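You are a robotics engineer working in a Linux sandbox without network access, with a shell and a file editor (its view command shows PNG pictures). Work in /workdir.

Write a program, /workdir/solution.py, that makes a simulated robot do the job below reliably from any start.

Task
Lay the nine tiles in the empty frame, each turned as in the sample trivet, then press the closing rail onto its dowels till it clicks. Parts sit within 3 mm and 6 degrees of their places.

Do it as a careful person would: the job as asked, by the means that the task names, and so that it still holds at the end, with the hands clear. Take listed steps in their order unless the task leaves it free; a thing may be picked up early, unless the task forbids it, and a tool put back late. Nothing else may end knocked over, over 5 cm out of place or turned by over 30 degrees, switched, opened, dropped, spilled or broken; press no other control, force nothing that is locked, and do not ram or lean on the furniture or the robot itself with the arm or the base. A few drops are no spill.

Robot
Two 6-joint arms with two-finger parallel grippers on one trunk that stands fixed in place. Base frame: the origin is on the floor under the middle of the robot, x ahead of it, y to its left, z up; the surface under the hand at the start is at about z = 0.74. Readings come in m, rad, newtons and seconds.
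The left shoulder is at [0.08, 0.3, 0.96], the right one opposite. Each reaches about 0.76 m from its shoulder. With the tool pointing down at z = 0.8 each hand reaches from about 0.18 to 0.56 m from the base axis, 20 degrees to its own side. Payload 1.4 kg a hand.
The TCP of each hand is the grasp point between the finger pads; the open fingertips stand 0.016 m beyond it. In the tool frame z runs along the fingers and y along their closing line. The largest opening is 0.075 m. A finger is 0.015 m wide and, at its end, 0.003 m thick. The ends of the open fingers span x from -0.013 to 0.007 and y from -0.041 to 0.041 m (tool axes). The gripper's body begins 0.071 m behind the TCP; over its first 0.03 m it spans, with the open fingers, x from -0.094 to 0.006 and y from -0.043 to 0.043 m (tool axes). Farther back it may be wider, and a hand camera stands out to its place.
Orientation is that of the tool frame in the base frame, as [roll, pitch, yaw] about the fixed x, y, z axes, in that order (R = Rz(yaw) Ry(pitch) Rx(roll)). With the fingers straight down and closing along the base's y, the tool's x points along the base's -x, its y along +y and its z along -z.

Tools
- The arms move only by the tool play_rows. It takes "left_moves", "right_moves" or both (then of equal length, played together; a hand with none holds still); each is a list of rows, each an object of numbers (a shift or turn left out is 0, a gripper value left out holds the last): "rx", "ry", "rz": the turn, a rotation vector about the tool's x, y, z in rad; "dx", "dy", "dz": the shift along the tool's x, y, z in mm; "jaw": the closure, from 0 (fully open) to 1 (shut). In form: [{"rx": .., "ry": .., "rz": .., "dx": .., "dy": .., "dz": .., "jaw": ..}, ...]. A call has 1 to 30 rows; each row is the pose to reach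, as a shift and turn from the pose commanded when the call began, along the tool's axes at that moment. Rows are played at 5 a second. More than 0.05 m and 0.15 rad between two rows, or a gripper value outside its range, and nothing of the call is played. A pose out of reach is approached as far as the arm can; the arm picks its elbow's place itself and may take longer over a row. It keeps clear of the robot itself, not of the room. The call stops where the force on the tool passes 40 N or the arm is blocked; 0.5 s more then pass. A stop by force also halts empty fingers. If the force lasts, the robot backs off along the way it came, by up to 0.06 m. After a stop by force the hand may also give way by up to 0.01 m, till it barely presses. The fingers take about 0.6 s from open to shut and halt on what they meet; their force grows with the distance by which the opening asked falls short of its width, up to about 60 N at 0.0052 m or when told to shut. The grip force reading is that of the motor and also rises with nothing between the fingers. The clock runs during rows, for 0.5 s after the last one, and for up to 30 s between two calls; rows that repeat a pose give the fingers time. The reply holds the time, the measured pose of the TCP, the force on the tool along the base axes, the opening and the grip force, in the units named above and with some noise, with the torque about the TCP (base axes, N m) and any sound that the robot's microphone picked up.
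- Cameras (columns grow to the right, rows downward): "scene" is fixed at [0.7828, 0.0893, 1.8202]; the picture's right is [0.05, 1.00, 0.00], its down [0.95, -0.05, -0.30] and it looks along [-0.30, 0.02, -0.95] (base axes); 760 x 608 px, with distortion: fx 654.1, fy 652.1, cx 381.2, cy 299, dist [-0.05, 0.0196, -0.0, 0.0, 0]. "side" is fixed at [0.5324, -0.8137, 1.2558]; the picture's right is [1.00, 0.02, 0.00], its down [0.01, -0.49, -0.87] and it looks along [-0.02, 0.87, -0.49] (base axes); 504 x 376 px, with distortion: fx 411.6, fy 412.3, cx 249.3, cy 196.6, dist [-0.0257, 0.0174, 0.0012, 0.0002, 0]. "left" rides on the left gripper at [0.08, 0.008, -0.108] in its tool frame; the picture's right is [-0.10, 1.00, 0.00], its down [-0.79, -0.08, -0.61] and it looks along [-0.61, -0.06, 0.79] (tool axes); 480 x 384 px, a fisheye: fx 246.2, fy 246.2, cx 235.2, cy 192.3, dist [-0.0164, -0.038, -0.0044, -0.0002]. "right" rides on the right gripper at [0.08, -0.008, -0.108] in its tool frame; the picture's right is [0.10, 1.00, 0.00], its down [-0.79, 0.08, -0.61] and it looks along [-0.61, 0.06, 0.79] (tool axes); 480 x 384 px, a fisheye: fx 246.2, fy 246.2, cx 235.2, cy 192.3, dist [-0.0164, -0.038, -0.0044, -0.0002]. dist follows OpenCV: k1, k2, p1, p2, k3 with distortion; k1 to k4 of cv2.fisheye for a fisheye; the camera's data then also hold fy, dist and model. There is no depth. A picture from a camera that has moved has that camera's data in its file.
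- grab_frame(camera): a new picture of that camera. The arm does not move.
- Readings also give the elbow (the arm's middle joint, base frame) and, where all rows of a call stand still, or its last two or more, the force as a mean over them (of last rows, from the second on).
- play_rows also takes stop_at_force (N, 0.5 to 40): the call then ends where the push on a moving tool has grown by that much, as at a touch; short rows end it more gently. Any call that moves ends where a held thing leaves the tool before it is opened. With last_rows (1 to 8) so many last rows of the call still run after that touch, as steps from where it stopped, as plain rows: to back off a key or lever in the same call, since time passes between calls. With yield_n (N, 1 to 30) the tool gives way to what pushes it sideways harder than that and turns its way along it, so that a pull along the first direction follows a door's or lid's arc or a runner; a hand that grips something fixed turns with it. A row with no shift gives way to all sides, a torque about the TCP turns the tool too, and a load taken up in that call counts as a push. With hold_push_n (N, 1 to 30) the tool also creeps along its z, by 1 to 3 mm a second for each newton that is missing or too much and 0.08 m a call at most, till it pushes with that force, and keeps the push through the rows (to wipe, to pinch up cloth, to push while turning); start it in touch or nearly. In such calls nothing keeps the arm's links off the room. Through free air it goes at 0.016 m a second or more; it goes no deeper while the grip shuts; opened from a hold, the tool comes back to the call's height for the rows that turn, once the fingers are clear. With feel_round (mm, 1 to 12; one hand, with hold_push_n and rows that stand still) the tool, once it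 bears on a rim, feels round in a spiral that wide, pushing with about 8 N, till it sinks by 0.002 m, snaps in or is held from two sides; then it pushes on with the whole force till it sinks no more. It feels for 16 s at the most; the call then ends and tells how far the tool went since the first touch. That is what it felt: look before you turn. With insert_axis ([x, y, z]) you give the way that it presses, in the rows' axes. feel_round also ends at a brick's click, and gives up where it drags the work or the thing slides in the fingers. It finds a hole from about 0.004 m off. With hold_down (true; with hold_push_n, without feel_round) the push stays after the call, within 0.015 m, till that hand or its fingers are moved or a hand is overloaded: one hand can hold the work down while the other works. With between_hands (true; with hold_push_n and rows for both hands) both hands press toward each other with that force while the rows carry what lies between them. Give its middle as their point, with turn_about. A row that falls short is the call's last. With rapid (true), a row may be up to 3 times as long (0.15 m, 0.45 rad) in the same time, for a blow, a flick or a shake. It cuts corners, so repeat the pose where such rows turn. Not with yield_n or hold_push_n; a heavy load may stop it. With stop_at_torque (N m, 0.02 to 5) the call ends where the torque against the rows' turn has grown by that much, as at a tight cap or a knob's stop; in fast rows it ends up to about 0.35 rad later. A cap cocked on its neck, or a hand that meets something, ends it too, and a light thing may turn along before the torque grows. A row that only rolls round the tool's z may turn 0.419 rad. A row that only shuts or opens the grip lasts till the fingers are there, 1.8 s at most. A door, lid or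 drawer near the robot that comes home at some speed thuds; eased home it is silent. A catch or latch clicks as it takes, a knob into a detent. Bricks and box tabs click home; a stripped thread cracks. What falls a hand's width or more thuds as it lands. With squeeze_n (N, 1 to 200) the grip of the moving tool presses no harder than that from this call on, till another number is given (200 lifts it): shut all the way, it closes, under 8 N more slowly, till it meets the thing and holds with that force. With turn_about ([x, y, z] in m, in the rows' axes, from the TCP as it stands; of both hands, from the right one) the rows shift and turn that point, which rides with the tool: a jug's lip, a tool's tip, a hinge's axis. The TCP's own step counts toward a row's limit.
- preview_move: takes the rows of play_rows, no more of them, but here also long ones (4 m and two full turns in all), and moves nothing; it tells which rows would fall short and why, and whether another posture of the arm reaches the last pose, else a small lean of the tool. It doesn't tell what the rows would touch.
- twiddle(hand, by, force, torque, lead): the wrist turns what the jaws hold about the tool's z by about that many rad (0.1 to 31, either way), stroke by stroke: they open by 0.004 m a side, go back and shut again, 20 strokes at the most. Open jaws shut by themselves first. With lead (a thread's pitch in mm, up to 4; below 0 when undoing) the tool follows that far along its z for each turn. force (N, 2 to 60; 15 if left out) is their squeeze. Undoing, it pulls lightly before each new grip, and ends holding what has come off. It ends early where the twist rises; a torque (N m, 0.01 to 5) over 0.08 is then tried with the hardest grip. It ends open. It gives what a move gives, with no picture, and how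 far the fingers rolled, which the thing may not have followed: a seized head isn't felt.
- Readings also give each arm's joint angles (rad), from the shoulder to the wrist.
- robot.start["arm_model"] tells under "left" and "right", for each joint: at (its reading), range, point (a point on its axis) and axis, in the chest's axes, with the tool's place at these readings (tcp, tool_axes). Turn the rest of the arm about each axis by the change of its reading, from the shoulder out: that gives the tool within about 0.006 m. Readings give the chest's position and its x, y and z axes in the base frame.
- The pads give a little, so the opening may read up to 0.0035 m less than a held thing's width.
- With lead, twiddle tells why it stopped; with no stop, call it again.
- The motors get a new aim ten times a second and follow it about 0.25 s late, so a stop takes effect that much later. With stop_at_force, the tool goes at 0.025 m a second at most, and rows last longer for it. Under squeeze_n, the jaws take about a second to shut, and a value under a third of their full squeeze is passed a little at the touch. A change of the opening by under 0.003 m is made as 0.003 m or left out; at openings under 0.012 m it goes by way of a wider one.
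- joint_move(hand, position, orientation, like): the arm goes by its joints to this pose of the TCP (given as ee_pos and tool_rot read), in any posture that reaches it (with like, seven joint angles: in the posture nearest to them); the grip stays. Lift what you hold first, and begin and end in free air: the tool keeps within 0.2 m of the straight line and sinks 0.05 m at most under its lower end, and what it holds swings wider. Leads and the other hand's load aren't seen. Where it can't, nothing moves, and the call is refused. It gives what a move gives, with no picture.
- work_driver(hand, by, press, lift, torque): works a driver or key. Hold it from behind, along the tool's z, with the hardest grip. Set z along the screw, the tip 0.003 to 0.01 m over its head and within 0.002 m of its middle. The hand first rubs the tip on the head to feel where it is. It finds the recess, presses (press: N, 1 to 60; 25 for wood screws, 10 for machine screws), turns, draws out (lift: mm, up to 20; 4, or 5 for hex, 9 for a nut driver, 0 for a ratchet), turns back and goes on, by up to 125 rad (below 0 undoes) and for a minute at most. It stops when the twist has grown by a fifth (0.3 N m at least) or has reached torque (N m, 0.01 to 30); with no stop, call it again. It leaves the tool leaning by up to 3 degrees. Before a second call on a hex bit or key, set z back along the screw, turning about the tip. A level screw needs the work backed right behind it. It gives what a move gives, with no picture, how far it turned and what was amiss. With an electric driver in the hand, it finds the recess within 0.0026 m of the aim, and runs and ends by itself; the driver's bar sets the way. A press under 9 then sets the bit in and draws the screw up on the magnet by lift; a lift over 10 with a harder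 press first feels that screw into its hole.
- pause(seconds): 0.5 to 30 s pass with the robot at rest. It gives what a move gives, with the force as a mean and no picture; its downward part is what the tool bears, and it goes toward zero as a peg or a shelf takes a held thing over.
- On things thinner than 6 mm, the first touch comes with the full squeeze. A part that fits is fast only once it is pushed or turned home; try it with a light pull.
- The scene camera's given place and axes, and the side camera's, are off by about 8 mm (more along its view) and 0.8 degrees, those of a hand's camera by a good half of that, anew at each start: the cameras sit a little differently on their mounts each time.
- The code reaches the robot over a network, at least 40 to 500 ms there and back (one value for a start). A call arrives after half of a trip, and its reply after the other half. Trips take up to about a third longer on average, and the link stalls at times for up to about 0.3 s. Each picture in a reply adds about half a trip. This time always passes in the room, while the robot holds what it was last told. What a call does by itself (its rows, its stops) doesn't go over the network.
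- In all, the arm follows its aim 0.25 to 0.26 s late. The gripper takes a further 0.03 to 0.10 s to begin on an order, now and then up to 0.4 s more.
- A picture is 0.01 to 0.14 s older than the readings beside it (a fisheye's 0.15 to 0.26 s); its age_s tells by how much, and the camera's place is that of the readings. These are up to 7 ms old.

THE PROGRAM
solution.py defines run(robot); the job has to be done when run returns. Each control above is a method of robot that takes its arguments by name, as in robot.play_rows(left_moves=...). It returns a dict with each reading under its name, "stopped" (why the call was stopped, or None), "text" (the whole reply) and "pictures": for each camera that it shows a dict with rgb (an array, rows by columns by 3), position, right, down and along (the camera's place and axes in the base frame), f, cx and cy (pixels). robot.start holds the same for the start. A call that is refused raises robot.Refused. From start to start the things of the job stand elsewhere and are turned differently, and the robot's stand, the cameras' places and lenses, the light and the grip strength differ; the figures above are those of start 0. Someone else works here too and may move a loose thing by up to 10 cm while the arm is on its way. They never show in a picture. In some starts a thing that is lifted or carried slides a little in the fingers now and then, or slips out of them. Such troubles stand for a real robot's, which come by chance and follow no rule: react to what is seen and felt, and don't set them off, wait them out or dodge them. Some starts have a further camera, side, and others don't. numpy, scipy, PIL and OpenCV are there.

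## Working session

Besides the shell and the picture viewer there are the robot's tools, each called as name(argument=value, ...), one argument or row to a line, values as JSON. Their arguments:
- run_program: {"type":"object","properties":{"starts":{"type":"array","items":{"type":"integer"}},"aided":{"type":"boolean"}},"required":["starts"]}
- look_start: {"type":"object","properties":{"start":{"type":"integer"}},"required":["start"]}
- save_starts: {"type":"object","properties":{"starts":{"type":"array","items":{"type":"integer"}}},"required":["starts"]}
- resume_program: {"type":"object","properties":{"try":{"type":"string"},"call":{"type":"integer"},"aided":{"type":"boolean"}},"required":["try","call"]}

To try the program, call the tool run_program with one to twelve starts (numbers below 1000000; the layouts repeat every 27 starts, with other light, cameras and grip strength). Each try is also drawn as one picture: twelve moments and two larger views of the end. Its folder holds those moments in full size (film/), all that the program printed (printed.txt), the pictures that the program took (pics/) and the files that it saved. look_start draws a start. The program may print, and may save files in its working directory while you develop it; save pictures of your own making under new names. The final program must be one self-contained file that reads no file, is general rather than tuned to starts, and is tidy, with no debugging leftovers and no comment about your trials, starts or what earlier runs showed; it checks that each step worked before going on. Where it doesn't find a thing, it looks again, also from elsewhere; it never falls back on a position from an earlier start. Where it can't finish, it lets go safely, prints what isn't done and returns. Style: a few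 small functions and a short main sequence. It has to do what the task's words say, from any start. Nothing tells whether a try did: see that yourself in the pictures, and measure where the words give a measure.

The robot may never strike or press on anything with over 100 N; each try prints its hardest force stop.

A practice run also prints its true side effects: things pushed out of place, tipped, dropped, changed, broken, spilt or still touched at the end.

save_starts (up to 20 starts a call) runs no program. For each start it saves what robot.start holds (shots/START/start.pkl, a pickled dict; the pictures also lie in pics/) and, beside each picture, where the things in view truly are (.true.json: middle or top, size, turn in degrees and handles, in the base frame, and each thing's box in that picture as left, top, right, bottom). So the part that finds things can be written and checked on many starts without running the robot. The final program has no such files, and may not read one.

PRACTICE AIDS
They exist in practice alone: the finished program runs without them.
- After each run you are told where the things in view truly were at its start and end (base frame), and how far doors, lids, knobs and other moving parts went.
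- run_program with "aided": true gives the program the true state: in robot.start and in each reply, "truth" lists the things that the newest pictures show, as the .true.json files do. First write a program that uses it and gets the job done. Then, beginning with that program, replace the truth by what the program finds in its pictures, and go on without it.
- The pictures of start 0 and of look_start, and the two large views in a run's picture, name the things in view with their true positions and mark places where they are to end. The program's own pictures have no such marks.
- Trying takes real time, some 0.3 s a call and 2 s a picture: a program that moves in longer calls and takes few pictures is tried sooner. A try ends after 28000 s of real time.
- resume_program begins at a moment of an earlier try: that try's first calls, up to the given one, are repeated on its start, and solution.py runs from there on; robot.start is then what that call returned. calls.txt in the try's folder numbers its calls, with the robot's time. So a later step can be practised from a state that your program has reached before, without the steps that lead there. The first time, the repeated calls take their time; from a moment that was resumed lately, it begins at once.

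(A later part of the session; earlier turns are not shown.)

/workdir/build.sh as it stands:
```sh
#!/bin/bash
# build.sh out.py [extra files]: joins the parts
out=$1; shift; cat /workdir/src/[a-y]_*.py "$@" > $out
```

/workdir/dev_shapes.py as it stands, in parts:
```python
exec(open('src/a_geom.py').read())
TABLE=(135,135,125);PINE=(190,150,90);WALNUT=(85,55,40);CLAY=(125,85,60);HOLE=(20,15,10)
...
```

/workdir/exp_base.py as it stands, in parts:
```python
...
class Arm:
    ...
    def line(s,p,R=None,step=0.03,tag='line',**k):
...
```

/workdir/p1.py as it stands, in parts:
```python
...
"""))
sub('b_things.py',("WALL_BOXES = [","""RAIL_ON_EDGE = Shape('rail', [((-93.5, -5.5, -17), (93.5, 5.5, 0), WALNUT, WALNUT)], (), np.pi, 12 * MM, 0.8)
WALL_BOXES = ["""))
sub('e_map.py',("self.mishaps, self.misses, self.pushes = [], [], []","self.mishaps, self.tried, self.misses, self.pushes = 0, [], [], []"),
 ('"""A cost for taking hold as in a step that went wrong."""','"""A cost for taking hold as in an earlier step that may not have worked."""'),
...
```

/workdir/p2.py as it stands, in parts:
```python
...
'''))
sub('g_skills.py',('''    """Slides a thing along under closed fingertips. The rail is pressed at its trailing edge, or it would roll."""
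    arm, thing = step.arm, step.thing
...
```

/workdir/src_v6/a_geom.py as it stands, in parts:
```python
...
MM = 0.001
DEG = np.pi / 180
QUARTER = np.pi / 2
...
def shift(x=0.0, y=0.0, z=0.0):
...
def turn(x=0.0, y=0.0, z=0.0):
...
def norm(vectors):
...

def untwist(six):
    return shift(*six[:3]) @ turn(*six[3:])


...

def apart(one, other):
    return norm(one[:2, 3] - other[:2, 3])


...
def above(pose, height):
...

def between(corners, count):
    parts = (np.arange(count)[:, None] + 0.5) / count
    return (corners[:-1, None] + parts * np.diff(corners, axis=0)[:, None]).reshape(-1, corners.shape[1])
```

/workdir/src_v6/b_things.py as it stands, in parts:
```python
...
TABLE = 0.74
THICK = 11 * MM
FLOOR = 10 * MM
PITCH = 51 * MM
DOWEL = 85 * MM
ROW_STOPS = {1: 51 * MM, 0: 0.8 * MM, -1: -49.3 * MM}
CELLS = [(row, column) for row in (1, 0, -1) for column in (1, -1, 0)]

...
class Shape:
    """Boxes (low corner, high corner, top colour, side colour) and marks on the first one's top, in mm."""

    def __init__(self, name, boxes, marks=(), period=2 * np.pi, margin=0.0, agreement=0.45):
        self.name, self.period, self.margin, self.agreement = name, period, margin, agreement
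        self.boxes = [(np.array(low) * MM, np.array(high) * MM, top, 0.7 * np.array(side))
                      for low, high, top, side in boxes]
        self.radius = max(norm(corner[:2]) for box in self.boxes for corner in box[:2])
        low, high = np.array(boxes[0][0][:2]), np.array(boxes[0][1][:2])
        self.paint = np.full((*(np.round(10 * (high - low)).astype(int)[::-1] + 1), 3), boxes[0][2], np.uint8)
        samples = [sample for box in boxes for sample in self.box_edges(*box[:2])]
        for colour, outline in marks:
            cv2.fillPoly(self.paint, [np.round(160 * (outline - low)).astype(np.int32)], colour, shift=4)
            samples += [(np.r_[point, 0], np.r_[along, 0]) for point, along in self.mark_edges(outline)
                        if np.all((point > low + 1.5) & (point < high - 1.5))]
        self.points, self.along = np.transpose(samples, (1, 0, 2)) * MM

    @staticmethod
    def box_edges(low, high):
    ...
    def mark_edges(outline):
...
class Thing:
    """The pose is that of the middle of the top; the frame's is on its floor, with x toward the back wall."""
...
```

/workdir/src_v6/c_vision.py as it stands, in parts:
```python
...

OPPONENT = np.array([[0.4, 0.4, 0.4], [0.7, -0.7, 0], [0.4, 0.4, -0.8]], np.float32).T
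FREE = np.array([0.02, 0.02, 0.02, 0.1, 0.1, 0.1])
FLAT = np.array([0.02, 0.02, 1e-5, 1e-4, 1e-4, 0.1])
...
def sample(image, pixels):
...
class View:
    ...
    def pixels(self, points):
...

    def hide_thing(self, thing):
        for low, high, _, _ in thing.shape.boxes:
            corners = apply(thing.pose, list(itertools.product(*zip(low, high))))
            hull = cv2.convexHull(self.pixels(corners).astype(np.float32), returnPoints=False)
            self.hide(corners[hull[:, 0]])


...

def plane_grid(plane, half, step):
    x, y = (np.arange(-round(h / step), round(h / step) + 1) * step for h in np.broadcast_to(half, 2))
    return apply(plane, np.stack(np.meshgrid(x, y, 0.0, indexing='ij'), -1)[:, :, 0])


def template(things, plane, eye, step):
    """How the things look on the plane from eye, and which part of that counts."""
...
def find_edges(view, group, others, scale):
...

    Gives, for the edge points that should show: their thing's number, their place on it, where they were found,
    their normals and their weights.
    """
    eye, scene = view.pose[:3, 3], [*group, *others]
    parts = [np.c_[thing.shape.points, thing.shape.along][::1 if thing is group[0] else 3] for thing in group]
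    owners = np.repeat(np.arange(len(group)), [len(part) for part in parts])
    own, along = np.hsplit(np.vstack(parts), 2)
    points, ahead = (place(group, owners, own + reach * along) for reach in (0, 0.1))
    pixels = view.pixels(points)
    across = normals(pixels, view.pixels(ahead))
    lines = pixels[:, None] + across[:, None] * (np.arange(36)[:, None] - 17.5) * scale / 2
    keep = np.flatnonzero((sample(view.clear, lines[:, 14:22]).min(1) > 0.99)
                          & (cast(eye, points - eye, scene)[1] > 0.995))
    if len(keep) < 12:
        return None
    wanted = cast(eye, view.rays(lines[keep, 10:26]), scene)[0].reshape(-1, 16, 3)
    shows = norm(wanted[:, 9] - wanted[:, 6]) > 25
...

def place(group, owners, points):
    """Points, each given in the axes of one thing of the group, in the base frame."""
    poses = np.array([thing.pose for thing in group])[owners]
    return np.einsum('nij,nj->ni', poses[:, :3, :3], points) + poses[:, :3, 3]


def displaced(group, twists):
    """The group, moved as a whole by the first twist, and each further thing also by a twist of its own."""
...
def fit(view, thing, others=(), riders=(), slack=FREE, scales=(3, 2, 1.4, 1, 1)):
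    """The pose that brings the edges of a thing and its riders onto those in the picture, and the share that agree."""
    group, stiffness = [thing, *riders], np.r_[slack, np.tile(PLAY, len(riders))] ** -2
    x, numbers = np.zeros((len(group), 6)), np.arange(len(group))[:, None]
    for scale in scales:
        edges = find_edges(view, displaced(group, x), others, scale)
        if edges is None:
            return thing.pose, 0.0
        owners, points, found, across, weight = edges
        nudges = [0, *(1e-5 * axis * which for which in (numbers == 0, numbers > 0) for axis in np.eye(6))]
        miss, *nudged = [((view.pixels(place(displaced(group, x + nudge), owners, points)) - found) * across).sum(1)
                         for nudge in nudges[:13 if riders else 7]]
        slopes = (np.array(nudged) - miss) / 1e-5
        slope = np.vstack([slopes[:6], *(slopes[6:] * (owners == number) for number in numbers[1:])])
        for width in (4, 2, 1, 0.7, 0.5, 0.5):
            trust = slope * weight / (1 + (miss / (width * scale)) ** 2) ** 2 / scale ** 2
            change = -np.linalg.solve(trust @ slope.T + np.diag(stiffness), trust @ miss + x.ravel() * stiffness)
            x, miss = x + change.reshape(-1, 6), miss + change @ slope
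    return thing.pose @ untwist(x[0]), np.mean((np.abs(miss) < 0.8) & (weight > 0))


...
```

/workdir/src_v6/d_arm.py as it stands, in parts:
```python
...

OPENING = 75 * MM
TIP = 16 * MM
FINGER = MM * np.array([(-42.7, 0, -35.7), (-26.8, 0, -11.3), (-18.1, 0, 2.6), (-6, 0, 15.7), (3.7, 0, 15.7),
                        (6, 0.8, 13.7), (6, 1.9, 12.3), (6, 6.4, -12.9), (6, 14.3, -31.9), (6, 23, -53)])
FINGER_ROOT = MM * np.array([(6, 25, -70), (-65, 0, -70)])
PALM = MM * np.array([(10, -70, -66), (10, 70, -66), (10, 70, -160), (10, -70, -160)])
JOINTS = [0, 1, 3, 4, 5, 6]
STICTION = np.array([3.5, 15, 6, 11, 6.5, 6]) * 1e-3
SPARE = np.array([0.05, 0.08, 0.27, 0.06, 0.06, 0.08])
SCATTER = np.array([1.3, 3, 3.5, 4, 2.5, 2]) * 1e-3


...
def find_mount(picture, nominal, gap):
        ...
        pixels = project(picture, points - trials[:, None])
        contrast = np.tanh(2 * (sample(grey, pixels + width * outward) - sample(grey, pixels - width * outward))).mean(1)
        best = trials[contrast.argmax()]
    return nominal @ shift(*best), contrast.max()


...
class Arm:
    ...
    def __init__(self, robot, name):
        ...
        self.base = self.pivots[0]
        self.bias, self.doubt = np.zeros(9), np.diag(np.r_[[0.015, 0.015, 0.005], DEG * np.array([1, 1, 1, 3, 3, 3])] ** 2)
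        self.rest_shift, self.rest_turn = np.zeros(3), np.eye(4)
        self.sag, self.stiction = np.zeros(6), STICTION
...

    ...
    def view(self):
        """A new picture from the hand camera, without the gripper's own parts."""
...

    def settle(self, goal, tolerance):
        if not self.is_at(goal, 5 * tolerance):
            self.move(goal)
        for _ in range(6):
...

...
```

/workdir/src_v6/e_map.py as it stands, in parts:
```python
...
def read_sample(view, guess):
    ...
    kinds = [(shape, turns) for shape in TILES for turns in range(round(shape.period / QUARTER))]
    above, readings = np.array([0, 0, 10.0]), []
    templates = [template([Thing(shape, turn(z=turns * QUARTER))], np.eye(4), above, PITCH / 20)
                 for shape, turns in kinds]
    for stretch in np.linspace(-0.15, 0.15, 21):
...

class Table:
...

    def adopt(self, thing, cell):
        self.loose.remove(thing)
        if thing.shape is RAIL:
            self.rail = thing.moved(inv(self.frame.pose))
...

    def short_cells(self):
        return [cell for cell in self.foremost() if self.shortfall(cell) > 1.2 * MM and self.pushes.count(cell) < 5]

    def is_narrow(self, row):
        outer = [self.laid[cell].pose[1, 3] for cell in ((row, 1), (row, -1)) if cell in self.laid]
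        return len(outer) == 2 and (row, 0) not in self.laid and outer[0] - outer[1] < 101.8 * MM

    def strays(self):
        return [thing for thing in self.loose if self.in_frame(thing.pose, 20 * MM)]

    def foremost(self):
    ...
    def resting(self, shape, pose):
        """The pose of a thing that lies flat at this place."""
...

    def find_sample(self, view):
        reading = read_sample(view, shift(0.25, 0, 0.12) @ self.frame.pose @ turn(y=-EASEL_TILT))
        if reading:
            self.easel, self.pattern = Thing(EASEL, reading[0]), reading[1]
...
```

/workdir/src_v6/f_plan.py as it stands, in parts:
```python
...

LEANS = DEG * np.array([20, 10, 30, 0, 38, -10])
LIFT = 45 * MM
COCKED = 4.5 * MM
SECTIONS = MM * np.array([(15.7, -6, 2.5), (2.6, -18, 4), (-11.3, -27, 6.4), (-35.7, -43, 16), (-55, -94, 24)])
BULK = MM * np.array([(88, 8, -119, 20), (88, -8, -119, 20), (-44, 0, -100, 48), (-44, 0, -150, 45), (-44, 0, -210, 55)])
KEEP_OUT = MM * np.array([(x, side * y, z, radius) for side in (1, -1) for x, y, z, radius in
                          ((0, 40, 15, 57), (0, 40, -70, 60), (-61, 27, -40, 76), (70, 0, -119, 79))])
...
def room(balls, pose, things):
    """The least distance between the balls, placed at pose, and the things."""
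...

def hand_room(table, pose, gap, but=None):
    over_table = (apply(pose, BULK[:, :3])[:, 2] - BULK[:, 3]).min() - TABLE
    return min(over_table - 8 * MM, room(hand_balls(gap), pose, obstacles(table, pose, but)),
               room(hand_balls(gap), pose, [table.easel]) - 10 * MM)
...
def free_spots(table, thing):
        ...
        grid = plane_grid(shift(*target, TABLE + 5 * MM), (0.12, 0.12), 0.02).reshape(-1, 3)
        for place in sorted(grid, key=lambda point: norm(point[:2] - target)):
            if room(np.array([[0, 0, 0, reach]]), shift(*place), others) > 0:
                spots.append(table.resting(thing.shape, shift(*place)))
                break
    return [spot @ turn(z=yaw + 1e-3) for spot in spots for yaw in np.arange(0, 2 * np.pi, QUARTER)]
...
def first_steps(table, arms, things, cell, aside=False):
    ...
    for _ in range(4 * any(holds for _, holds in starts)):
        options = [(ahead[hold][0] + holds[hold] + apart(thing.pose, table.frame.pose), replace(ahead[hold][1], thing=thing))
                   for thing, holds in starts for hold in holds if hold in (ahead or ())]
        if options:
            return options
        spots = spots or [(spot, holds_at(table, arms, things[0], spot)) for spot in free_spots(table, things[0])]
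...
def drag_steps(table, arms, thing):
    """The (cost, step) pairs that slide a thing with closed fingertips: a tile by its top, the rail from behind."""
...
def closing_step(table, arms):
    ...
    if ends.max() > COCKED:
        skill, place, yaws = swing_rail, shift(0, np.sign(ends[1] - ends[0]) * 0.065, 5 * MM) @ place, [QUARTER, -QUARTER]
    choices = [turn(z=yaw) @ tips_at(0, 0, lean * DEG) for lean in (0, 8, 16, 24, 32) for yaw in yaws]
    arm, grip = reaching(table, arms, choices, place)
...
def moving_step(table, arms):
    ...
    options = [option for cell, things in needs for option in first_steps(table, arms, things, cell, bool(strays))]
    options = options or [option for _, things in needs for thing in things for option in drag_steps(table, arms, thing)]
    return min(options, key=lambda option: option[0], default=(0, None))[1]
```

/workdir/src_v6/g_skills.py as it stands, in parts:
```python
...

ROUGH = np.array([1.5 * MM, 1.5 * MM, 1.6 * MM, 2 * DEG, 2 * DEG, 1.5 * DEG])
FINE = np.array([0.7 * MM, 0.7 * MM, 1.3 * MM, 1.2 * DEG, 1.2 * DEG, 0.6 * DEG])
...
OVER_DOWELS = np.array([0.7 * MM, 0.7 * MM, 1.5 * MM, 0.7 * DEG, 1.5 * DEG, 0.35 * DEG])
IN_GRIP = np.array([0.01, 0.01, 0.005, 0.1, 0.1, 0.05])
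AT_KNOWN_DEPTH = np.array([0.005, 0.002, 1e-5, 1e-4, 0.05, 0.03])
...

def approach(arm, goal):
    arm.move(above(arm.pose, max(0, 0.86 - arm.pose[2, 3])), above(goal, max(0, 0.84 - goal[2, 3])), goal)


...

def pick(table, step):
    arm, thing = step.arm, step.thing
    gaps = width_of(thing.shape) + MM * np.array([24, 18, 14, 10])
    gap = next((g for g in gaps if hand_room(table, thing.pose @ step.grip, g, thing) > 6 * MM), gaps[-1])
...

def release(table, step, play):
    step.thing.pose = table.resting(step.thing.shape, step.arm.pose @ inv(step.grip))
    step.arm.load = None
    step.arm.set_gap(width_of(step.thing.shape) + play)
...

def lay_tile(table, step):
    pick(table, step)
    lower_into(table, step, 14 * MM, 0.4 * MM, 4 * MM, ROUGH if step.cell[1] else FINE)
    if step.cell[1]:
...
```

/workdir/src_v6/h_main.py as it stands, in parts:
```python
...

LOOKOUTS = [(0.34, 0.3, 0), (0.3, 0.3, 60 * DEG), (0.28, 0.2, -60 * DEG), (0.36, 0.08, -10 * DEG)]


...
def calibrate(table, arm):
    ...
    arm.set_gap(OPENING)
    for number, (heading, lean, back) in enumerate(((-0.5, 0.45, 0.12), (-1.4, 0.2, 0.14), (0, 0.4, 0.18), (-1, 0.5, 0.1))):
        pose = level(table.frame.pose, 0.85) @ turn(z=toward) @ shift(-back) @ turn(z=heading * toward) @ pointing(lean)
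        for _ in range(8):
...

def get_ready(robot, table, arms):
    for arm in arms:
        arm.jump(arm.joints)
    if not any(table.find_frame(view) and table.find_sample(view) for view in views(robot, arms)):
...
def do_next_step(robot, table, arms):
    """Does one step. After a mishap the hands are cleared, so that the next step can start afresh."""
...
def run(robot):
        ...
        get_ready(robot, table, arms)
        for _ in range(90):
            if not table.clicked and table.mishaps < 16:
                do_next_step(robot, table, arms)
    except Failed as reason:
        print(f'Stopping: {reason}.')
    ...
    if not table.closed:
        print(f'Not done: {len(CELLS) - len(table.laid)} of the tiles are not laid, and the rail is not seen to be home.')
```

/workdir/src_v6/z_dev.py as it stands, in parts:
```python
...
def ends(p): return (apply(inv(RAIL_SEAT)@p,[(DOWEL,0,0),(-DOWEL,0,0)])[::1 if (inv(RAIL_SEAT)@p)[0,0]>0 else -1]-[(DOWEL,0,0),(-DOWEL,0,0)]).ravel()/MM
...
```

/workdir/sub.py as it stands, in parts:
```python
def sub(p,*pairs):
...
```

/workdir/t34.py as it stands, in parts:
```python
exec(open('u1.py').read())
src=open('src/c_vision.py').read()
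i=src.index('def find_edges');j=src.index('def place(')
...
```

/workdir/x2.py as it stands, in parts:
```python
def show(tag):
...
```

```bash
cd /workdir; awk '/STEP set_rail/{f=1} f' runs/023_start91/printed.txt | cut -c1-160 | head -120
```

```text
 1011 STEP set_rail right rail (412.5 -285.8 751.0 y-14.8 t0.0) lean 0 -> None (-85.0 0.0 11.0 y-90.0 t0.0)
 1016     p146 rail ag 0.53 NOT FOUND
 1016     p147 rail ag 0.88 [0.3 -2.7 3.1 | 0.8 3.2 0.1]
 1020     p148 rail ag 0.88 [-1.9 -0.6 -0.9 | -0.5 -0.3 -0.1]
 1023    gap asked 41.0 got 40.6 F 0.2
 1031    TEXT 478 ['stopped in row 6 (right hand): the held thing left the tool; the commanded pose is now the measured one']
Trying again: the right arm stopped: stopped in row 6 (right hand): the held thing left the tool; the commanded pose is now the measured one.
 1044 STATE at call 484
 1053     p150 frame ag 0.91 [3.2 3.6 4.2 | -0.1 -2.9 0.0]
 1053     p150 blue tile ag 0.93 [-0.0 0.5 0.5 | -0.0 0.5 -0.3]
 1053     p150 blue tile ag 0.93 [-0.6 0.1 -0.6 | -0.4 0.3 0.2]
 1053     p150 yellow tile ag 0.96 [0.1 -0.7 -0.7 | -0.6 0.2 -0.5]
 1053    tile (-49.9 51.4 11.0 y89.9 t0.0) (-50.0 -51.4 11.0 y-179.9 t0.0) (-49.9 0.9 11.0 y90.2 t0.0) tips [-130.3   -4.2   61. ]
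 1060 MAP frame (491.2 -144.8 750.0 y-0.3 t0.0) missing [0, 0, 0, 0] call 489
 1060 STEP set_rail right rail (419.0 -275.8 751.0 y-10.0 t0.0) lean 0 -> None (-85.0 0.0 11.0 y-90.0 t0.0)
 1065     p151 rail ag 0.51 NOT FOUND
 1065     p152 rail ag 0.84 [0.3 -2.0 2.7 | -0.4 2.8 0.3]
 1068     p153 rail ag 0.79 [-0.9 -0.5 -0.5 | -0.0 -0.3 -0.1]
 1071    gap asked 41.0 got 41.0 F 0.0
 1079     p154 rail ag 0.58 [5.0 0.1 -0.5 | 0.7 0.2 0.2]
 1079    grip (-4.9 -0.1 -5.5 y-153.5 t179.2) gap 16.2 F 25.9
 1086     p155 rail ag 0.78 [-5.2 -0.4 3.8 | 0.0 0.2 0.0]
 1086    grip (0.3 0.2 -9.3 y-124.7 t179.1) gap 16.2 F 26.0
 1086     p155 frame ag 0.98 [-3.1 1.0 0.2 | -1.4 -1.0 0.0]
 1086    held vs goal [20.9  3.5 26.9  1.6  1.1  0.1]
 1088     p156 rail ag 0.80 [0.0 0.1 0.3 | 0.3 1.8 -0.1]
 1088    grip (0.6 0.1 -9.6 y-51.9 t177.5) gap 16.2 F 26.5
 1088     p156 frame ag 0.98 [0.2 -0.6 -0.5 | -0.3 -0.1 0.1]
 1088    held vs goal [20.   2.5 14.9  2.8 -0.3 -0. ]
 1096     p157 rail ag 0.79 [0.6 0.1 1.0 | -0.6 2.0 -0.3]
 1096    grip (-0.4 0.1 -3.8 y-20.3 t178.5) gap 16.0 F 27.9
 1096     p157 frame ag 0.98 [0.3 -1.9 0.8 | 0.2 0.1 -0.3]
 1096    held vs goal [18.1  1.4 23.   1.8  0.3  0.3]
 1099     p158 rail ag 0.82 [-0.1 0.0 -0.1 | -0.5 0.8 0.2]
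 1099    grip (-0.2 0.1 -3.7 y11.7 t177.7) gap 16.0 F 27.9
 1099     p158 frame ag 0.98 [-0.2 1.6 -0.6 | -0.2 -0.2 0.2]
 1099    held vs goal [17.5 -1.4 13.   1.5  1.   0.1]
 1101     p159 rail ag 0.67 [-0.0 0.0 0.0 | -0.0 0.2 -0.0]
 1101    grip (-0.3 0.0 -1.7 y-72.6 t178.7) gap 16.0 F 27.8
 1101     p159 frame ag 0.97 [-0.2 0.9 0.3 | 0.2 0.2 -0.1]
 1101    held vs goal [19.2  0.3 18.9  0.2 -0.1  0.2]
 1104     p160 rail ag 0.76 [0.1 0.0 0.0 | -0.0 0.0 0.0]
 1104    grip (-0.3 0.0 -1.7 y-70.1 t178.7) gap 16.0 F 27.9
 1104     p160 frame ag 0.99 [-0.0 -0.2 0.3 | 0.0 -0.1 0.2]
 1104    held vs goal [-0.1 -0.2 14.3 -0.2  0.  -0. ]
 1106     p161 rail ag 0.65 [0.3 -0.1 -0.0 | -0.0 0.1 0.0]
 1106    grip (-0.6 0.1 -1.7 y-63.7 t178.6) gap 16.0 F 27.3
 1106     p161 frame ag 0.99 [-0.1 -0.6 -0.2 | -0.1 -0.0 -0.1]
 1106    held vs goal [ 0.1 -0.3  4.  -0.   0.1  0. ]
 1106    SEAT [-0.6  0.7  4.  -0.6  0.6  4. ] [4.1 4.1]
 1109    gap asked 47.0 got 46.7 F 0.1
 1111 STATE at call 519
 1111    SEAT [ 0. -0.  2.  0. -0.  2.] [2. 2.]
 1111 MAP frame (491.2 -144.8 750.0 y-0.3 t0.0) missing [0, 0, 0, 0] call 519
 1111 STEP press_rail right frame (491.2 -144.8 750.0 y-0.3 t0.0) lean 0 -> None 
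 1121     p162 frame ag 0.92 [2.8 1.3 0.4 | -0.5 -0.6 -0.0]
 1121     p162 rail ag 0.74 [-0.3 0.1 -0.6 | 0.3 -0.3 0.2]
 1121    SEAT [-0.3  0.3  1.8 -0.3 -0.2  1. ] [1.  1.8]
 1121    SEAT [-0.   0.1  1.2 -0.   0.   1.4] [1.4 1.2]
 1121    SEAT [-0.   0.1  1.2 -0.   0.   1.4] [1.4 1.2]
 1121    rail (-85.1 -0.0 12.3 y90.0 t0.0) off 1.4
 1130    TEXT 525 ['heard: snap']
 1133     p163 frame ag 0.90 [-0.1 0.2 0.4 | -0.0 0.0 -0.1]
 1133     p163 rail ag 0.46 [-0.1 -0.5 -1.4 | 0.7 -0.0 0.1]
 1133    SEAT [-0.1 -0.2 -0.1 -0.1 -0.6 -0. ] [0.6 0.2]
 1133    SEAT [-0.   0.  -0.1  0.  -0.4  0.1] [0.5 0.1]
 1133    SEAT [-0.   0.  -0.1  0.  -0.4  0.1] [0.5 0.1]
 1133    rail (-84.8 -0.0 11.0 y90.2 t0.1) off 0.5



                                                                                                                                                                
```

```bash
cd /workdir; ./build.sh /tmp/final.py; awk 'length>120{print FILENAME": "FNR": "length}' src/[a-y]_*.py; python3 - <<'E'
import ast,re,collections
s=open('/tmp/final.py').read();t=ast.parse(s)
names=collections.Counter(re.findall(r'[A-Za-z_][A-Za-z_0-9]*',s))
for n in ast.walk(t):
    if isinstance(n,(ast.FunctionDef,ast.ClassDef)) and names[n.name]<2: print('unused',n.name)
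    if isinstance(n,ast.Name) and isinstance(n.ctx,ast.Store) and names[n.id]<2: print('unused',n.id)
    if isinstance(n,ast.Attribute) and isinstance(n.ctx,ast.Store) and names[n.attr]<2: print('unused',n.attr)
L=[(n.end_lineno-n.lineno+1,n.name) for n in ast.walk(t) if isinstance(n,ast.FunctionDef)]
print(len(L),sorted(L)[::-1][:15])
# unused args / locals, shadowed globals
G={n.name for n in t.body if isinstance(n,(ast.FunctionDef,ast.ClassDef))}
for f in ast.walk(t):
    if isinstance(f,ast.FunctionDef):
        loads={n.id for n in ast.walk(f) if isinstance(n,ast.Name) and isinstance(n.ctx,ast.Load)}
        st={n.id for n in ast.walk(f) if isinstance(n,ast.Name) and isinstance(n.ctx,ast.Store)}|{a.arg for a in f.args.args}
        for x in st-loads-{'_','self'}: print('unused local',f.name,x)
        for x in st&G: print('shadows',f.name,x)
E
```

```text
src/d_arm.py: 33: 121
src/d_arm.py: 56: 123
src/f_plan.py: 8: 121
src/f_plan.py: 158: 125
src/f_plan.py: 206: 122
src/f_plan.py: 237: 121
src/h_main.py: 33: 124
src/h_main.py: 125: 122
unused run
158 [(34, 'push_home'), (33, 'find_edges'), (25, 'likeness'), (21, 'take_in'), (20, 'rest_on_tiles'), (20, 'pick'), (19, 'set_rail'), (19, 'fit'), (18, 'do_next_step'), (18, 'calibrate'), (17, 'read_sample'), (17, 'press_rail'), (17, 'play'), (16, 'project'), (16, 'mending_step')]
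shadows read_sample above
shadows free_spots place
shadows closing_step place
shadows mending_step place
shadows __init__ sample
```

```bash
cd /workdir; grep -B12 -A25 "held thing left" runs/023_start101/printed.txt | cut -c1-170 | head -110
```

```text
  489    tile (0.0 0.2 11.0 y-1.8 t0.0) tips [-27.2  -1.6  10.7]
  490     p106 frame ag 0.83 [-0.1 -0.0 -0.3 | 0.0 0.0 0.1]
  490     p106 green tile ag 0.87 [-4.1 -0.0 1.5 | -0.4 1.0 0.6]
  490    tile (0.1 0.2 11.0 y-1.5 t0.0) tips [-27.1  -1.7  10.6]
  492     p107 frame ag 0.89 [0.2 -3.0 2.0 | -0.2 -0.2 -0.4]
  492     p107 green tile ag 0.91 [-2.8 -0.0 1.8 | 0.0 0.9 0.0]
  492    tile (0.3 0.1 11.0 y-1.5 t0.0) tips [-34.2   4.1  53.9]
  492 STATE at call 337
  499 MAP frame (476.7 57.5 750.0 y-0.5 t0.0) missing [0, 0, 0, 0] call 339
  499 STEP lay_tile right blue tile (430.6 -142.3 751.0 y135.9 t0.0) lean 20 -> (-1, -1) (-54.3 -42.5 11.0 y180.0 t0.0)
  512     p109 blue tile ag 0.93 [-2.6 2.6 -3.2 | 0.4 0.3 -0.0]
  514     p110 blue tile ag 0.91 [1.0 -0.2 0.5 | 0.1 0.1 0.1]
  521    TEXT 349 ['stopped in row 6 (right hand): the held thing left the tool; the commanded pose is now the measured one']
Trying again: the right arm stopped: stopped in row 6 (right hand): the held thing left the tool; the commanded pose is now the measured one.
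  534 STATE at call 356
  545     p112 frame ag 0.91 [-1.4 0.1 -2.9 | -0.1 0.1 -0.2]
  545     p112 yellow tile ag 0.92 [1.5 0.3 -0.9 | -0.0 -0.1 0.1]
  545     p112 yellow tile ag 0.90 [-1.3 0.5 -0.8 | 0.5 -0.1 -0.1]
  545     p112 green tile ag 0.95 [-3.1 -0.2 2.3 | -0.2 0.7 0.1]
  545    tile (0.2 51.0 11.0 y0.2 t0.0) (0.9 -51.5 11.0 y-179.8 t0.0) (0.4 -0.0 11.0 y-1.4 t0.0) tips [-124.8   -1.6   58.9]
  552 MAP frame (476.7 57.5 750.0 y-0.5 t0.0) missing [0, 0, 0, 0] call 361
  552 STEP lay_tile right blue tile (419.9 -132.5 751.0 y135.8 t0.0) lean 20 -> (-1, -1) (-54.3 -42.5 11.0 y180.0 t0.0)
  562     p113 blue tile ag 0.95 [-0.2 -0.2 -0.2 | -0.1 0.1 -0.1]
  563     p114 blue tile ag 0.88 [1.2 0.2 -0.5 | -0.1 -0.3 0.1]
  570     p115 blue tile ag 0.84 [-0.3 -0.5 1.1 | -0.3 -0.2 -0.4]
  570    grip (13.3 0.6 -6.4 y178.6 t159.8) gap 49.3 F 28.8
  573     p116 blue tile ag 0.85 [0.4 0.0 0.2 | 0.0 0.1 0.0]
  573    grip (12.9 0.6 -6.6 y178.8 t160.0) gap 49.3 F 28.5
  573     p116 frame ag 0.83 [-1.6 4.5 3.5 | 0.2 0.2 -0.0]
  573    held vs goal [-0.3 -7.3 30.9 -0.6 -0.  -0.4]
  576     p117 blue tile ag 0.87 [0.2 -0.0 -1.7 | -0.1 -4.2 0.1]
  576    grip (12.4 0.6 -5.8 y178.5 t155.7) gap 49.3 F 28.8
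  576     p117 frame ag 0.82 [0.4 -0.8 0.1 | 0.0 -0.2 -0.1]
  576    held vs goal [-0.2  1.3 13.6 -0.3  4.1  0.3]
  578     p118 blue tile ag 0.87 [-0.2 -0.0 -0.1 | -0.0 -0.2 0.0]
  578    grip (12.5 0.6 -5.8 y178.3 t155.6) gap 49.3 F 28.6
  578     p118 frame ag 0.77 [-0.1 0.0 0.3 | 0.0 0.0 0.0]
  578    held vs goal [-0.4  0.4 13.9 -0.2  0.1  0.1]
  580     p119 blue tile ag 0.90 [0.1 0.0 0.1 | 0.2 0.1 -0.1]
--
  612     p124 blue tile ag 0.88 [-2.1 0.1 -0.8 | -0.0 0.1 -0.2]
  612    tile (-48.2 -42.1 11.0 y179.5 t0.0) tips [-78.5 -44.3   9.5]
  614     p125 frame ag 0.86 [1.0 -2.3 2.1 | -0.2 -0.3 -0.2]
  614     p125 blue tile ag 0.93 [0.2 0.3 -0.3 | -0.4 0.1 0.1]
  614    tile (-48.8 -42.4 11.0 y179.4 t0.0) tips [-86.6 -43.4  56.5]
  614 STATE at call 404
  621 MAP frame (476.7 57.5 750.0 y-0.5 t0.0) missing [0, 0, 0, 0] call 406
  621 STEP lay_tile left blue tile (551.9 408.5 751.0 y-159.2 t0.0) lean 20 -> (-1, 1) (-54.3 42.5 11.0 y90.0 t0.0)
  635     p127 blue tile ag 0.90 [3.7 -9.4 -6.1 | -0.5 0.1 -0.5]
  637     p128 blue tile ag 0.86 [-0.5 -2.5 1.3 | -0.2 -0.2 0.3]
  651     p129 blue tile ag 0.87 [-0.7 0.5 0.7 | -0.0 0.6 0.1]
  651    grip (0.8 12.5 -6.0 y-86.4 t160.0) gap 49.3 F 29.0
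  655    TEXT 424 ['stopped in row 13 (left hand): the held thing left the tool; the commanded pose is now the measured one']
Trying again: the left arm stopped: stopped in row 13 (left hand): the held thing left the tool; the commanded pose is now the measured one.
  668 STATE at call 431
  679     p131 frame ag 0.91 [1.5 -6.2 -1.9 | 0.2 1.0 0.2]
  679     p131 yellow tile ag 0.94 [0.2 0.2 -0.1 | -0.3 0.1 -0.6]
  679     p131 green tile ag 0.93 [-3.6 0.2 2.9 | -0.5 0.8 1.1]
  679     p131 blue tile ag 0.91 [0.5 -0.3 0.1 | -0.5 -0.7 -0.1]
  679    tile (0.3 51.2 11.0 y-0.4 t0.0) (1.0 0.0 11.0 y-0.2 t0.0) (-49.1 -42.1 11.0 y179.0 t0.0) tips [-131.9    7.6   60.4]
  686 MAP frame (476.7 57.5 750.0 y-0.4 t0.0) missing [0, 0, 0, 0] call 436
  686 STEP lay_tile left blue tile (505.9 272.8 751.0 y162.6 t0.0) lean 20 -> (-1, 1) (-54.3 42.5 11.0 y90.0 t0.0)
  694     p132 blue tile ag 0.90 [2.1 -4.9 -2.5 | -0.4 -0.2 -0.4]
  696     p133 blue tile ag 0.87 [0.6 -1.8 0.4 | -0.1 0.0 0.2]
  704     p134 blue tile ag 0.88 [-0.7 -0.2 1.4 | 0.2 0.1 0.3]
  704    grip (0.7 13.1 -6.7 y-89.9 t159.8) gap 49.3 F 25.7
  709     p135 blue tile ag 0.83 [0.0 0.4 0.2 | -0.1 0.0 -0.0]
  709    grip (0.7 12.7 -6.9 y-89.7 t159.9) gap 49.3 F 25.6
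  709     p135 frame ag 0.89 [1.2 -6.8 3.3 | -0.2 0.4 0.1]
  709    held vs goal [-0.8  7.2 33.9  0.2 -0.7  0.2]
  712     p136 blue tile ag 0.86 [-0.0 -0.2 -0.1 | 0.0 0.1 -0.0]
  712    grip (0.7 13.0 -6.8 y-89.0 t159.9) gap 49.3 F 26.0
  712     p136 frame ag 0.85 [0.6 0.2 0.3 | -0.1 -0.2 0.0]
  712    held vs goal [-0.4  0.4 13.4 -0.   0.3 -0.1]
  713     p137 blue tile ag 0.84 [-0.0 0.1 0.0 | 0.0 -0.0 0.0]
  713    grip (0.7 12.9 -6.9 y-89.3 t159.9) gap 49.3 F 25.7
  713     p137 frame ag 0.84 [-0.9 0.3 -1.1 | -0.0 0.1 -0.0]
  713    held vs goal [ 1.6 -1.1  2.1  0.2  0.   0.3]
  715     p138 blue tile ag 0.86 [0.0 0.0 0.0 | -0.1 -0.1 0.1]
```

```bash
cd /workdir; for d in runs/0{1[0-9],2[0-9]}_*; do [ -f $d/printed.txt ] && grep "MAP frame" $d/printed.txt | sed 's/[()]//g' | awk -v d=$d '{x=$4;y=$5; if(NR==1){x0=x;y0=y} m=sqrt((x-x0)^2+(y-y0)^2); if(m>M)M=m} END{if(M>8)print d,M}'; done; grep -h "Trying again" runs/0{1[0-9],2[0-9]}_*/printed.txt | sed 's/row [0-9]*/row N/; s/right\|left hand/H/g' | cut -c1-110 | sort | uniq -c | sort -rn; cat sub.py
```

```text
runs/015_start2 16.225
runs/015_start9 9.6
runs/016_start13 109.024
runs/016_start3 12.5
runs/016_start6 16.1969
runs/017_start37 10.5551
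runs/020_start59 12.8035
     40 Trying again: the left arm does not reach a place.
     22 Trying again: the frame does not show.
     10 Trying again: the blue tile does not lie where it was.
      8 Trying again: the rail does not show in the fingers.
      8 Trying again: the rail does not go onto its dowels.
      8 Trying again: the fingers did not get down beside the rail.
      6 Trying again: the rail is not on its dowels.
      5 Trying again: the rail does not lie where it was.
      5 Trying again: the left arm stopped: stopped in row N (H): the held thing left the tool; the commanded pose is 
      4 Trying again: the H arm stopped: stopped in row N (H hand): the held thing left the tool; the commanded pose i
      4 Trying again: the H arm stopped: stopped in row N (H hand): the force on the tool passed its limit at 40 N (th
      3 Trying again: the rail is not on both its dowels.
      3 Trying again: the blue tile does not lie in its cell.
      2 Trying again: the yellow tile does not lie where it was.
      2 Trying again: the fingers did not close on the rail.
      2 Trying again: the H arm does not reach a place.
      1 Trying again: the rail does not click home.
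      1 Trying again: the green tile does not lie where it was.
      1 Trying again: nothing that is needed is in sight and in reach.
def sub(p,*pairs):
    p='/workdir/src/'+p;s=open(p).read()
    for a,b in pairs:
        assert s.count(a)==1,(p,a,s.count(a))
        s=s.replace(a,b)
    open(p,'w').write(s)
```

```bash
cd /workdir; grep -c "Trying again" runs/0{1[6-9],2[0-9]}_*/printed.txt | grep -v ":0"; grep -E "MAP frame|Trying" runs/016_start13/printed.txt | cut -c1-120 | head -30
```

```text
runs/016_start13/printed.txt:3
runs/016_start14/printed.txt:1
runs/016_start2/printed.txt:16
runs/016_start3/printed.txt:16
runs/016_start5/printed.txt:2
runs/016_start6/printed.txt:16
runs/017_start27/printed.txt:16
runs/017_start31/printed.txt:4
runs/017_start35/printed.txt:2
runs/017_start37/printed.txt:7
runs/017_start38/printed.txt:1
runs/017_start39/printed.txt:1
runs/017_start41/printed.txt:2
runs/017_start42/printed.txt:2
runs/017_start43/printed.txt:1
runs/017_start48/printed.txt:16
runs/019_start37/printed.txt:1
runs/020_start54/printed.txt:1
runs/020_start55/printed.txt:1
runs/020_start56/printed.txt:1
runs/020_start59/printed.txt:1
runs/020_start71/printed.txt:2
runs/020_start72/printed.txt:1
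runs/020_start73/printed.txt:2
runs/020_start75/printed.txt:13
runs/023_start101/printed.txt:2
runs/023_start105/printed.txt:1
runs/023_start91/printed.txt:2
runs/023_start98/printed.txt:1
   47 MAP frame (478.8 -47.2 750.5 y0.0 t0.0) missing [0, 0, 0, 0] call 20
  103 MAP frame (478.8 -46.6 750.5 y0.0 t0.0) missing [0, 0, 0, 0] call 54
  140 MAP frame (478.9 -46.7 750.5 y0.0 t0.0) missing [0, 0, 0, 0] call 71
  183 MAP frame (478.9 -46.7 750.5 y0.0 t0.0) missing [0, 0, 0, 0] call 97
  218 MAP frame (478.6 -50.2 750.5 y0.4 t0.0) missing [0, 0, 0, 0] call 118
Trying again: the yellow tile does not lie where it was.
  245 MAP frame (478.8 -50.0 750.5 y0.3 t0.0) missing [0, 0, 0, 0] call 127
  311 MAP frame (478.8 -50.0 750.5 y0.3 t0.0) missing [0, 0, 0, 0] call 176
  346 MAP frame (478.9 -49.7 750.5 y0.1 t0.0) missing [0, 0, 0, 0] call 203
  389 MAP frame (478.8 -50.5 750.5 y0.2 t0.0) missing [0, 0, 0, 0] call 229
  475 MAP frame (478.8 -50.5 750.5 y0.2 t0.0) missing [0, 0, 0, 0] call 294
  506 MAP frame (478.5 -49.7 750.5 y0.4 t0.0) missing [0, 0, 0, 0] call 312
  543 MAP frame (478.5 -49.7 750.5 y0.4 t0.0) missing [0, 0, 0, 0] call 335
  577 MAP frame (479.4 -49.2 750.5 y-0.3 t0.0) missing [0, 0, 0, 0] call 351
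Trying again: the left arm does not reach a place.
  631 MAP frame (476.4 -155.9 750.5 y18.9 t0.0) missing [0, 0, 0, 0] call 378
  687 MAP frame (476.3 -155.2 750.5 y18.5 t0.0) missing [0, 0, 0, 0] call 412
Trying again: the left arm does not reach a place.
  734 MAP frame (476.5 -155.1 750.5 y18.5 t0.0) missing [0, 0, 0, 0] call 434
  776 MAP frame (476.4 -155.0 750.5 y18.5 t0.0) missing [0, 0, 0, 0] call 450
  811 MAP frame (476.4 -155.0 750.5 y18.5 t0.0) missing [0, 0, 0, 0] call 471
  840 MAP frame (476.4 -155.8 750.5 y18.8 t0.0) missing [0, 0, 0, 0] call 484
  881 MAP frame (476.4 -155.9 750.5 y18.8 t0.0) missing [0, 0, 0, 0] call 501
  920 MAP frame (476.4 -155.9 750.5 y18.8 t0.0) missing [0, 0, 0, 0] call 526
  956 MAP frame (476.4 -155.8 750.5 y18.8 t0.0) missing [0, 0, 0, 0] call 543
  970 MAP frame (476.4 -155.8 750.5 y18.8 t0.0) missing [0, 0, 0, 0] call 550
 1000 MAP frame (476.4 -155.8 750.5 y18.8 t0.0) missing [0, 0, 0, 0] call 563
 1037 MAP frame (476.5 -156.0 750.5 y18.9 t0.0) missing [0, 0, 0, 0] call 578
 1073 MAP frame (476.4 -155.7 750.5 y18.9 t0.0) missing [0, 0, 0, 0] call 593
 1107 MAP frame (476.4 -155.8 750.5 y18.8 t0.0) missing [0, 0, 0, 0] call 606
```

```bash
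cd /workdir; cat > /tmp/tidy1.py <<'E'
import sys; sys.path.insert(0,'/workdir')
from sub import sub
sub('a_geom.py',
('''def between(corners, count):
''','''def between(corners, count):
    """So many points on each leg of a line through the corners."""
'''),
('''def untwist(six):
''','''def untwist(six):
    """The pose with this shift and rotation vector."""
'''),
('''def apart(one, other):
''','''def apart(one, other):
    """The distance between two poses, seen from above."""
'''),
)
sub('b_things.py',
('''THICK = 11 * MM
FLOOR = 10 * MM
PITCH = 51 * MM
DOWEL = 85 * MM
ROW_STOPS = {1: 51 * MM, 0: 0.8 * MM, -1: -49.3 * MM}
''','''THICK = 11 * MM  # of a tile and of the rail
FLOOR = 10 * MM  # the frame's floor, over the table
PITCH = 51 * MM  # from cell to cell
DOWEL = 85 * MM  # from the frame's middle, along both its axes
ROW_STOPS = {1: 51 * MM, 0: 0.8 * MM, -1: -49.3 * MM}  # where each row lies when it is pushed home
'''),
('''    """Boxes (low corner, high corner, top colour, side colour) and marks on the first one's top, in mm."""
''','''    """Boxes (low corner, high corner, top colour, side colour) and marks on the first one's top, in mm.

    It looks the same after a turn by period. To count as seen, the share agreement of its edges has to show.
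    """
'''),
('''        samples = [sample for box in boxes for sample in self.box_edges(*box[:2])]
''','''        edges = [edge for box in boxes for edge in self.box_edges(*box[:2])]
'''),
('''            samples += [(np.r_[point, 0], np.r_[along, 0]) for point, along in self.mark_edges(outline)
                        if np.all((point > low + 1.5) & (point < high - 1.5))]
        self.points, self.along = np.transpose(samples, (1, 0, 2)) * MM
''','''            edges += [(np.r_[point, 0], np.r_[along, 0]) for point, along in self.mark_edges(outline)
                      if np.all((point > low + 1.5) & (point < high - 1.5))]
        self.points, self.along = np.transpose(edges, (1, 0, 2)) * MM
'''),
)
sub('c_vision.py',
('''OPPONENT = np.array([[0.4, 0.4, 0.4], [0.7, -0.7, 0], [0.4, 0.4, -0.8]], np.float32).T
FREE =''','''OPPONENT = np.array([[0.4, 0.4, 0.4], [0.7, -0.7, 0], [0.4, 0.4, -0.8]], np.float32).T  # light, red, yellow

# How far a fit may shift and turn a thing, along and about its own axes.
FREE ='''),
('''    points, ahead = (place(group, owners, own + reach * along) for reach in (0, 0.1))
''','''    points, ahead = (in_base(group, owners, own + reach * along) for reach in (0, 0.1))
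'''),
('def place(group, owners, points):','def in_base(group, owners, points):'),
('''        miss, *nudged = [((view.pixels(place(displaced(group, x + nudge), owners, points)) - found) * across).sum(1)
''','''        miss, *nudged = [((view.pixels(in_base(displaced(group, x + nudge), owners, points)) - found) * across).sum(1)
'''),
('''    def hide_thing(self, thing):
''','''    def hide_thing(self, thing):
        """Leaves out what a thing covers."""
'''),
('''def plane_grid(plane, half, step):
''','''def plane_grid(plane, half, step):
    """Points on a pose's xy plane, out to half on each side."""
'''),
)
sub('d_arm.py',
('''OPENING = 75 * MM
TIP = 16 * MM
FINGER =''','''OPENING = 75 * MM
TIP = 16 * MM

# Outlines of the gripper in the tool's axes; a finger's y counts from its pad.
FINGER ='''),
('''JOINTS = [0, 1, 3, 4, 5, 6]
STICTION = np.array([3.5, 15, 6, 11, 6.5, 6]) * 1e-3
SPARE = np.array([0.05, 0.08, 0.27, 0.06, 0.06, 0.08])
SCATTER = np.array([1.3, 3, 3.5, 4, 2.5, 2]) * 1e-3
''','''
JOINTS = [0, 1, 3, 4, 5, 6]  # the readings of the joints that move
STICTION = np.array([3.5, 15, 6, 11, 6.5, 6]) * 1e-3  # how far each stops short of its aim
SCATTER = np.array([1.3, 3, 3.5, 4, 2.5, 2]) * 1e-3  # how uncertain a small step of it is
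SPARE = np.array([0.05, 0.08, 0.27, 0.06, 0.06, 0.08])  # how far a plan keeps it off its limits
BIAS_DOUBT = np.r_[MM * np.array([15, 15, 5]), DEG * np.array([1, 1, 1, 3, 3, 3])]  # of its base and joints
'''),
('''        contrast = np.tanh(2 * (sample(grey, pixels + width * outward) - sample(grey, pixels - width * outward))).mean(1)
''','''        outside, inside = (sample(grey, pixels + side * width * outward) for side in (1, -1))
        contrast = np.tanh(2 * (outside - inside)).mean(1)
'''),
('''        self.bias, self.doubt = np.zeros(9), np.diag(np.r_[[0.015, 0.015, 0.005], DEG * np.array([1, 1, 1, 3, 3, 3])] ** 2)
''','''        self.bias, self.doubt = np.zeros(9), np.diag(BIAS_DOUBT ** 2)
'''),
('''    def settle(self, goal, tolerance):
''','''    def settle(self, goal, tolerance):
        """Goes to the goal, the last of the way in small moves."""
'''),
)
sub('e_map.py',
('''    above, readings = np.array([0, 0, 10.0]), []
    templates = [template([Thing(shape, turn(z=turns * QUARTER))], np.eye(4), above, PITCH / 20)
''','''    overhead, readings = np.array([0, 0, 10.0]), []
    templates = [template([Thing(shape, turn(z=turns * QUARTER))], np.eye(4), overhead, PITCH / 20)
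'''),
('''    def short_cells(self):
''','''    def short_cells(self):
        """The cells whose tiles are still to be pushed home."""
'''),
('''    def is_narrow(self, row):
''','''    def is_narrow(self, row):
        """Whether a row's outer tiles are laid and leave too little room for its middle one."""
'''),
('''    def strays(self):
''','''    def strays(self):
        """The loose things that lie on the frame or right beside it."""
'''),
('''    def adopt(self, thing, cell):
''','''    def adopt(self, thing, cell):
        """Notes a loose thing as put in; from then on its pose is kept in the frame's axes."""
'''),
('''    def find_sample(self, view):
''','''    def find_sample(self, view):
        """Reads the pattern off the sample on its easel, if the view shows it."""
'''),
)
sub('f_plan.py',
('''LEANS = DEG * np.array([20, 10, 30, 0, 38, -10])
LIFT = 45 * MM
COCKED = 4.5 * MM
SECTIONS = MM * np.array([(15.7, -6, 2.5), (2.6, -18, 4), (-11.3, -27, 6.4), (-35.7, -43, 16), (-55, -94, 24)])
BULK = MM * np.array([(88, 8, -119, 20), (88, -8, -119, 20), (-44, 0, -100, 48), (-44, 0, -150, 45), (-44, 0, -210, 55)])
''','''LEANS = DEG * np.array([20, 10, 30, 0, 38, -10])  # of the fingers, the best first
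LIFT = 45 * MM  # how high things are carried
COCKED = 4.5 * MM  # a rail's hole that is farther from home is not on its dowel

# A finger's sections (z, front x, thickness), and balls (x, y, z, radius) round the rest of the hand.
SECTIONS = MM * np.array([(15.7, -6, 2.5), (2.6, -18, 4), (-11.3, -27, 6.4), (-35.7, -43, 16), (-55, -94, 24)])
BULK = MM * np.array([(88, 8, -119, 20), (88, -8, -119, 20),
                      (-44, 0, -100, 48), (-44, 0, -150, 45), (-44, 0, -210, 55)])
'''),
('''def hand_room(table, pose, gap, but=None):
''','''def hand_room(table, pose, gap, but=None):
    """The room that the hand has at this pose and opening."""
'''),
('''        for place in sorted(grid, key=lambda point: norm(point[:2] - target)):
            if room(np.array([[0, 0, 0, reach]]), shift(*place), others) > 0:
                spots.append(table.resting(thing.shape, shift(*place)))
''','''        for place in sorted(grid, key=lambda point: norm(point[:2] - target)):
            if room(np.array([[0, 0, 0, reach]]), shift(*place), others) > 0:
                spots.append(table.resting(thing.shape, shift(*place)))
'''),
('''        options = [(ahead[hold][0] + holds[hold] + apart(thing.pose, table.frame.pose), replace(ahead[hold][1], thing=thing))
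                   for thing, holds in starts for hold in holds if hold in (ahead or ())]
''','''        options = [(ahead[hold][0] + holds[hold] + apart(thing.pose, table.frame.pose),
                    replace(ahead[hold][1], thing=thing))
                   for thing, holds in starts for hold in holds if hold in (ahead or ())]
'''),
('''        skill, place, yaws = swing_rail, shift(0, np.sign(ends[1] - ends[0]) * 0.065, 5 * MM) @ place, [QUARTER, -QUARTER]
''','''        skill, yaws = swing_rail, [QUARTER, -QUARTER]
        place = shift(0, np.sign(ends[1] - ends[0]) * 65 * MM, 5 * MM) @ place
'''),
('''    options = options or [option for _, things in needs for thing in things for option in drag_steps(table, arms, thing)]
''','''    if not options:
        options = [option for _, things in needs for thing in things for option in drag_steps(table, arms, thing)]
'''),
)
sub('g_skills.py',
('''ROUGH = np''','''# How near the hand has to get to a pose, along and about the base axes.
ROUGH = np'''),
('''IN_GRIP = np''','''
# How far a fit may shift and turn a thing.
IN_GRIP = np'''),
('''def approach(arm, goal):
''','''def approach(arm, goal):
    """Goes to the goal by way of the free air over the table."""
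'''),
('''def pick(table, step):
''','''def pick(table, step):
    """Looks at a loose thing from close by, takes it and lifts it."""
'''),
('''def release(table, step, play):
''','''def release(table, step, play):
    """Opens the fingers by play and lifts them off the thing."""
'''),
('''def lay_tile(table, step):
''','''def lay_tile(table, step):
    """Lowers a tile into the frame. An outer one is also slid back to its row's line."""
'''),
)
sub('h_main.py',
('''LOOKOUTS = [(0.34, 0.3, 0), (0.3, 0.3, 60 * DEG), (0.28, 0.2, -60 * DEG), (0.36, 0.08, -10 * DEG)]
''','''LOOKOUTS = [(0.34, 0.3, 0), (0.3, 0.3, 60 * DEG), (0.28, 0.2, -60 * DEG), (0.36, 0.08, -10 * DEG)]  # x, y, heading
FRAME_VIEWS = [(-0.5, 0.45, 0.12), (-1.4, 0.2, 0.14), (0, 0.4, 0.18), (-1, 0.5, 0.1)]  # heading, lean, distance
MOST_STEPS, MOST_MISHAPS = 90, 16
'''),
('''    for number, (heading, lean, back) in enumerate(((-0.5, 0.45, 0.12), (-1.4, 0.2, 0.14), (0, 0.4, 0.18), (-1, 0.5, 0.1))):
''','''    for number, (heading, lean, back) in enumerate(FRAME_VIEWS):
'''),
('''def get_ready(robot, table, arms):
''','''def get_ready(robot, table, arms):
    """Finds the frame, reads the sample and calibrates the arms."""
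'''),
('''        for _ in range(90):
            if not table.clicked and table.mishaps < 16:
                do_next_step(robot, table, arms)
''','''        for _ in range(MOST_STEPS):
            if table.clicked or table.mishaps >= MOST_MISHAPS:
                break
            do_next_step(robot, table, arms)
'''),
('''        print(f'Not done: {len(CELLS) - len(table.laid)} of the tiles are not laid, and the rail is not seen to be home.')
''','''        print(f'Not done: the rail is not seen to be home; {len(table.laid)} of the {len(CELLS)} tiles are laid.')
'''),
)
E
python3 /tmp/tidy1.py; ./build.sh /tmp/final.py; awk 'length>120{print FILENAME": "FNR": "length}' src/[a-y]_*.py; wc -l /tmp/final.py; grep -n "place(" /tmp/final.py; cat t9.py | head -40
```

```text
1654 /tmp/final.py
752:    def place(self, cell):
767:        miss = difference(inv(self.frame.pose) @ tile.pose, self.place(cell))
1041:                    replace(ahead[hold][1], thing=thing))
1613:                put_down(table, replace(step, goal=(spots or [step.thing.pose])[0]))
exec(open('u3.py').read().split("if __name__")[0])
for s in map(int,sys.argv[1:]) if sys.argv[1:] else range(27):
    st,arms,tb=setup(s)
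    out=[];t0=time.time()
    for i in range(45):
        step=closing_step(tb,arms) or mending_step(tb,arms) or moving_step(tb,arms)
        if not isinstance(step,Step):
            out.append('STUCK '+str([(x.shape.name[0],(x.pose[:2,3]*1e3).round()) for x in tb.loose])+str(tb.open_cells()));break
        k=step.skill.__name__
        out.append(step.arm.name[0]+dict(lay_tile='*',set_rail='=',put_down='',drag='D',push_home='p',spread_row='s',press_rail='P')[k]+'%.0f'%((180-tilt_of(step.grip)/DEG)/10))
        if k=='press_rail': break
        if k in('lay_tile','set_rail'):
            step.thing.pose=tb.frame.pose@shift(5*MM*(k=='lay_tile'))@step.goal;tb.adopt(step.thing,step.cell)
        elif k=="push_home": tb.laid[step.cell].pose[0,3]=ROW_STOPS[step.cell[0]]
        elif k=='spread_row':
            for c in(1,-1): tb.laid[step.cell[0],c].pose[1,3]=c*.0515
        else:
            if k=='drag': out.append(str((step.thing.pose[:2,3]/MM).round())+str((step.goal[:2,3]/MM).round()))
            step.thing.pose=step.goal
    print(s,len(out),' '.join(out),'%.0fs'%(time.time()-t0),flush=True)
```

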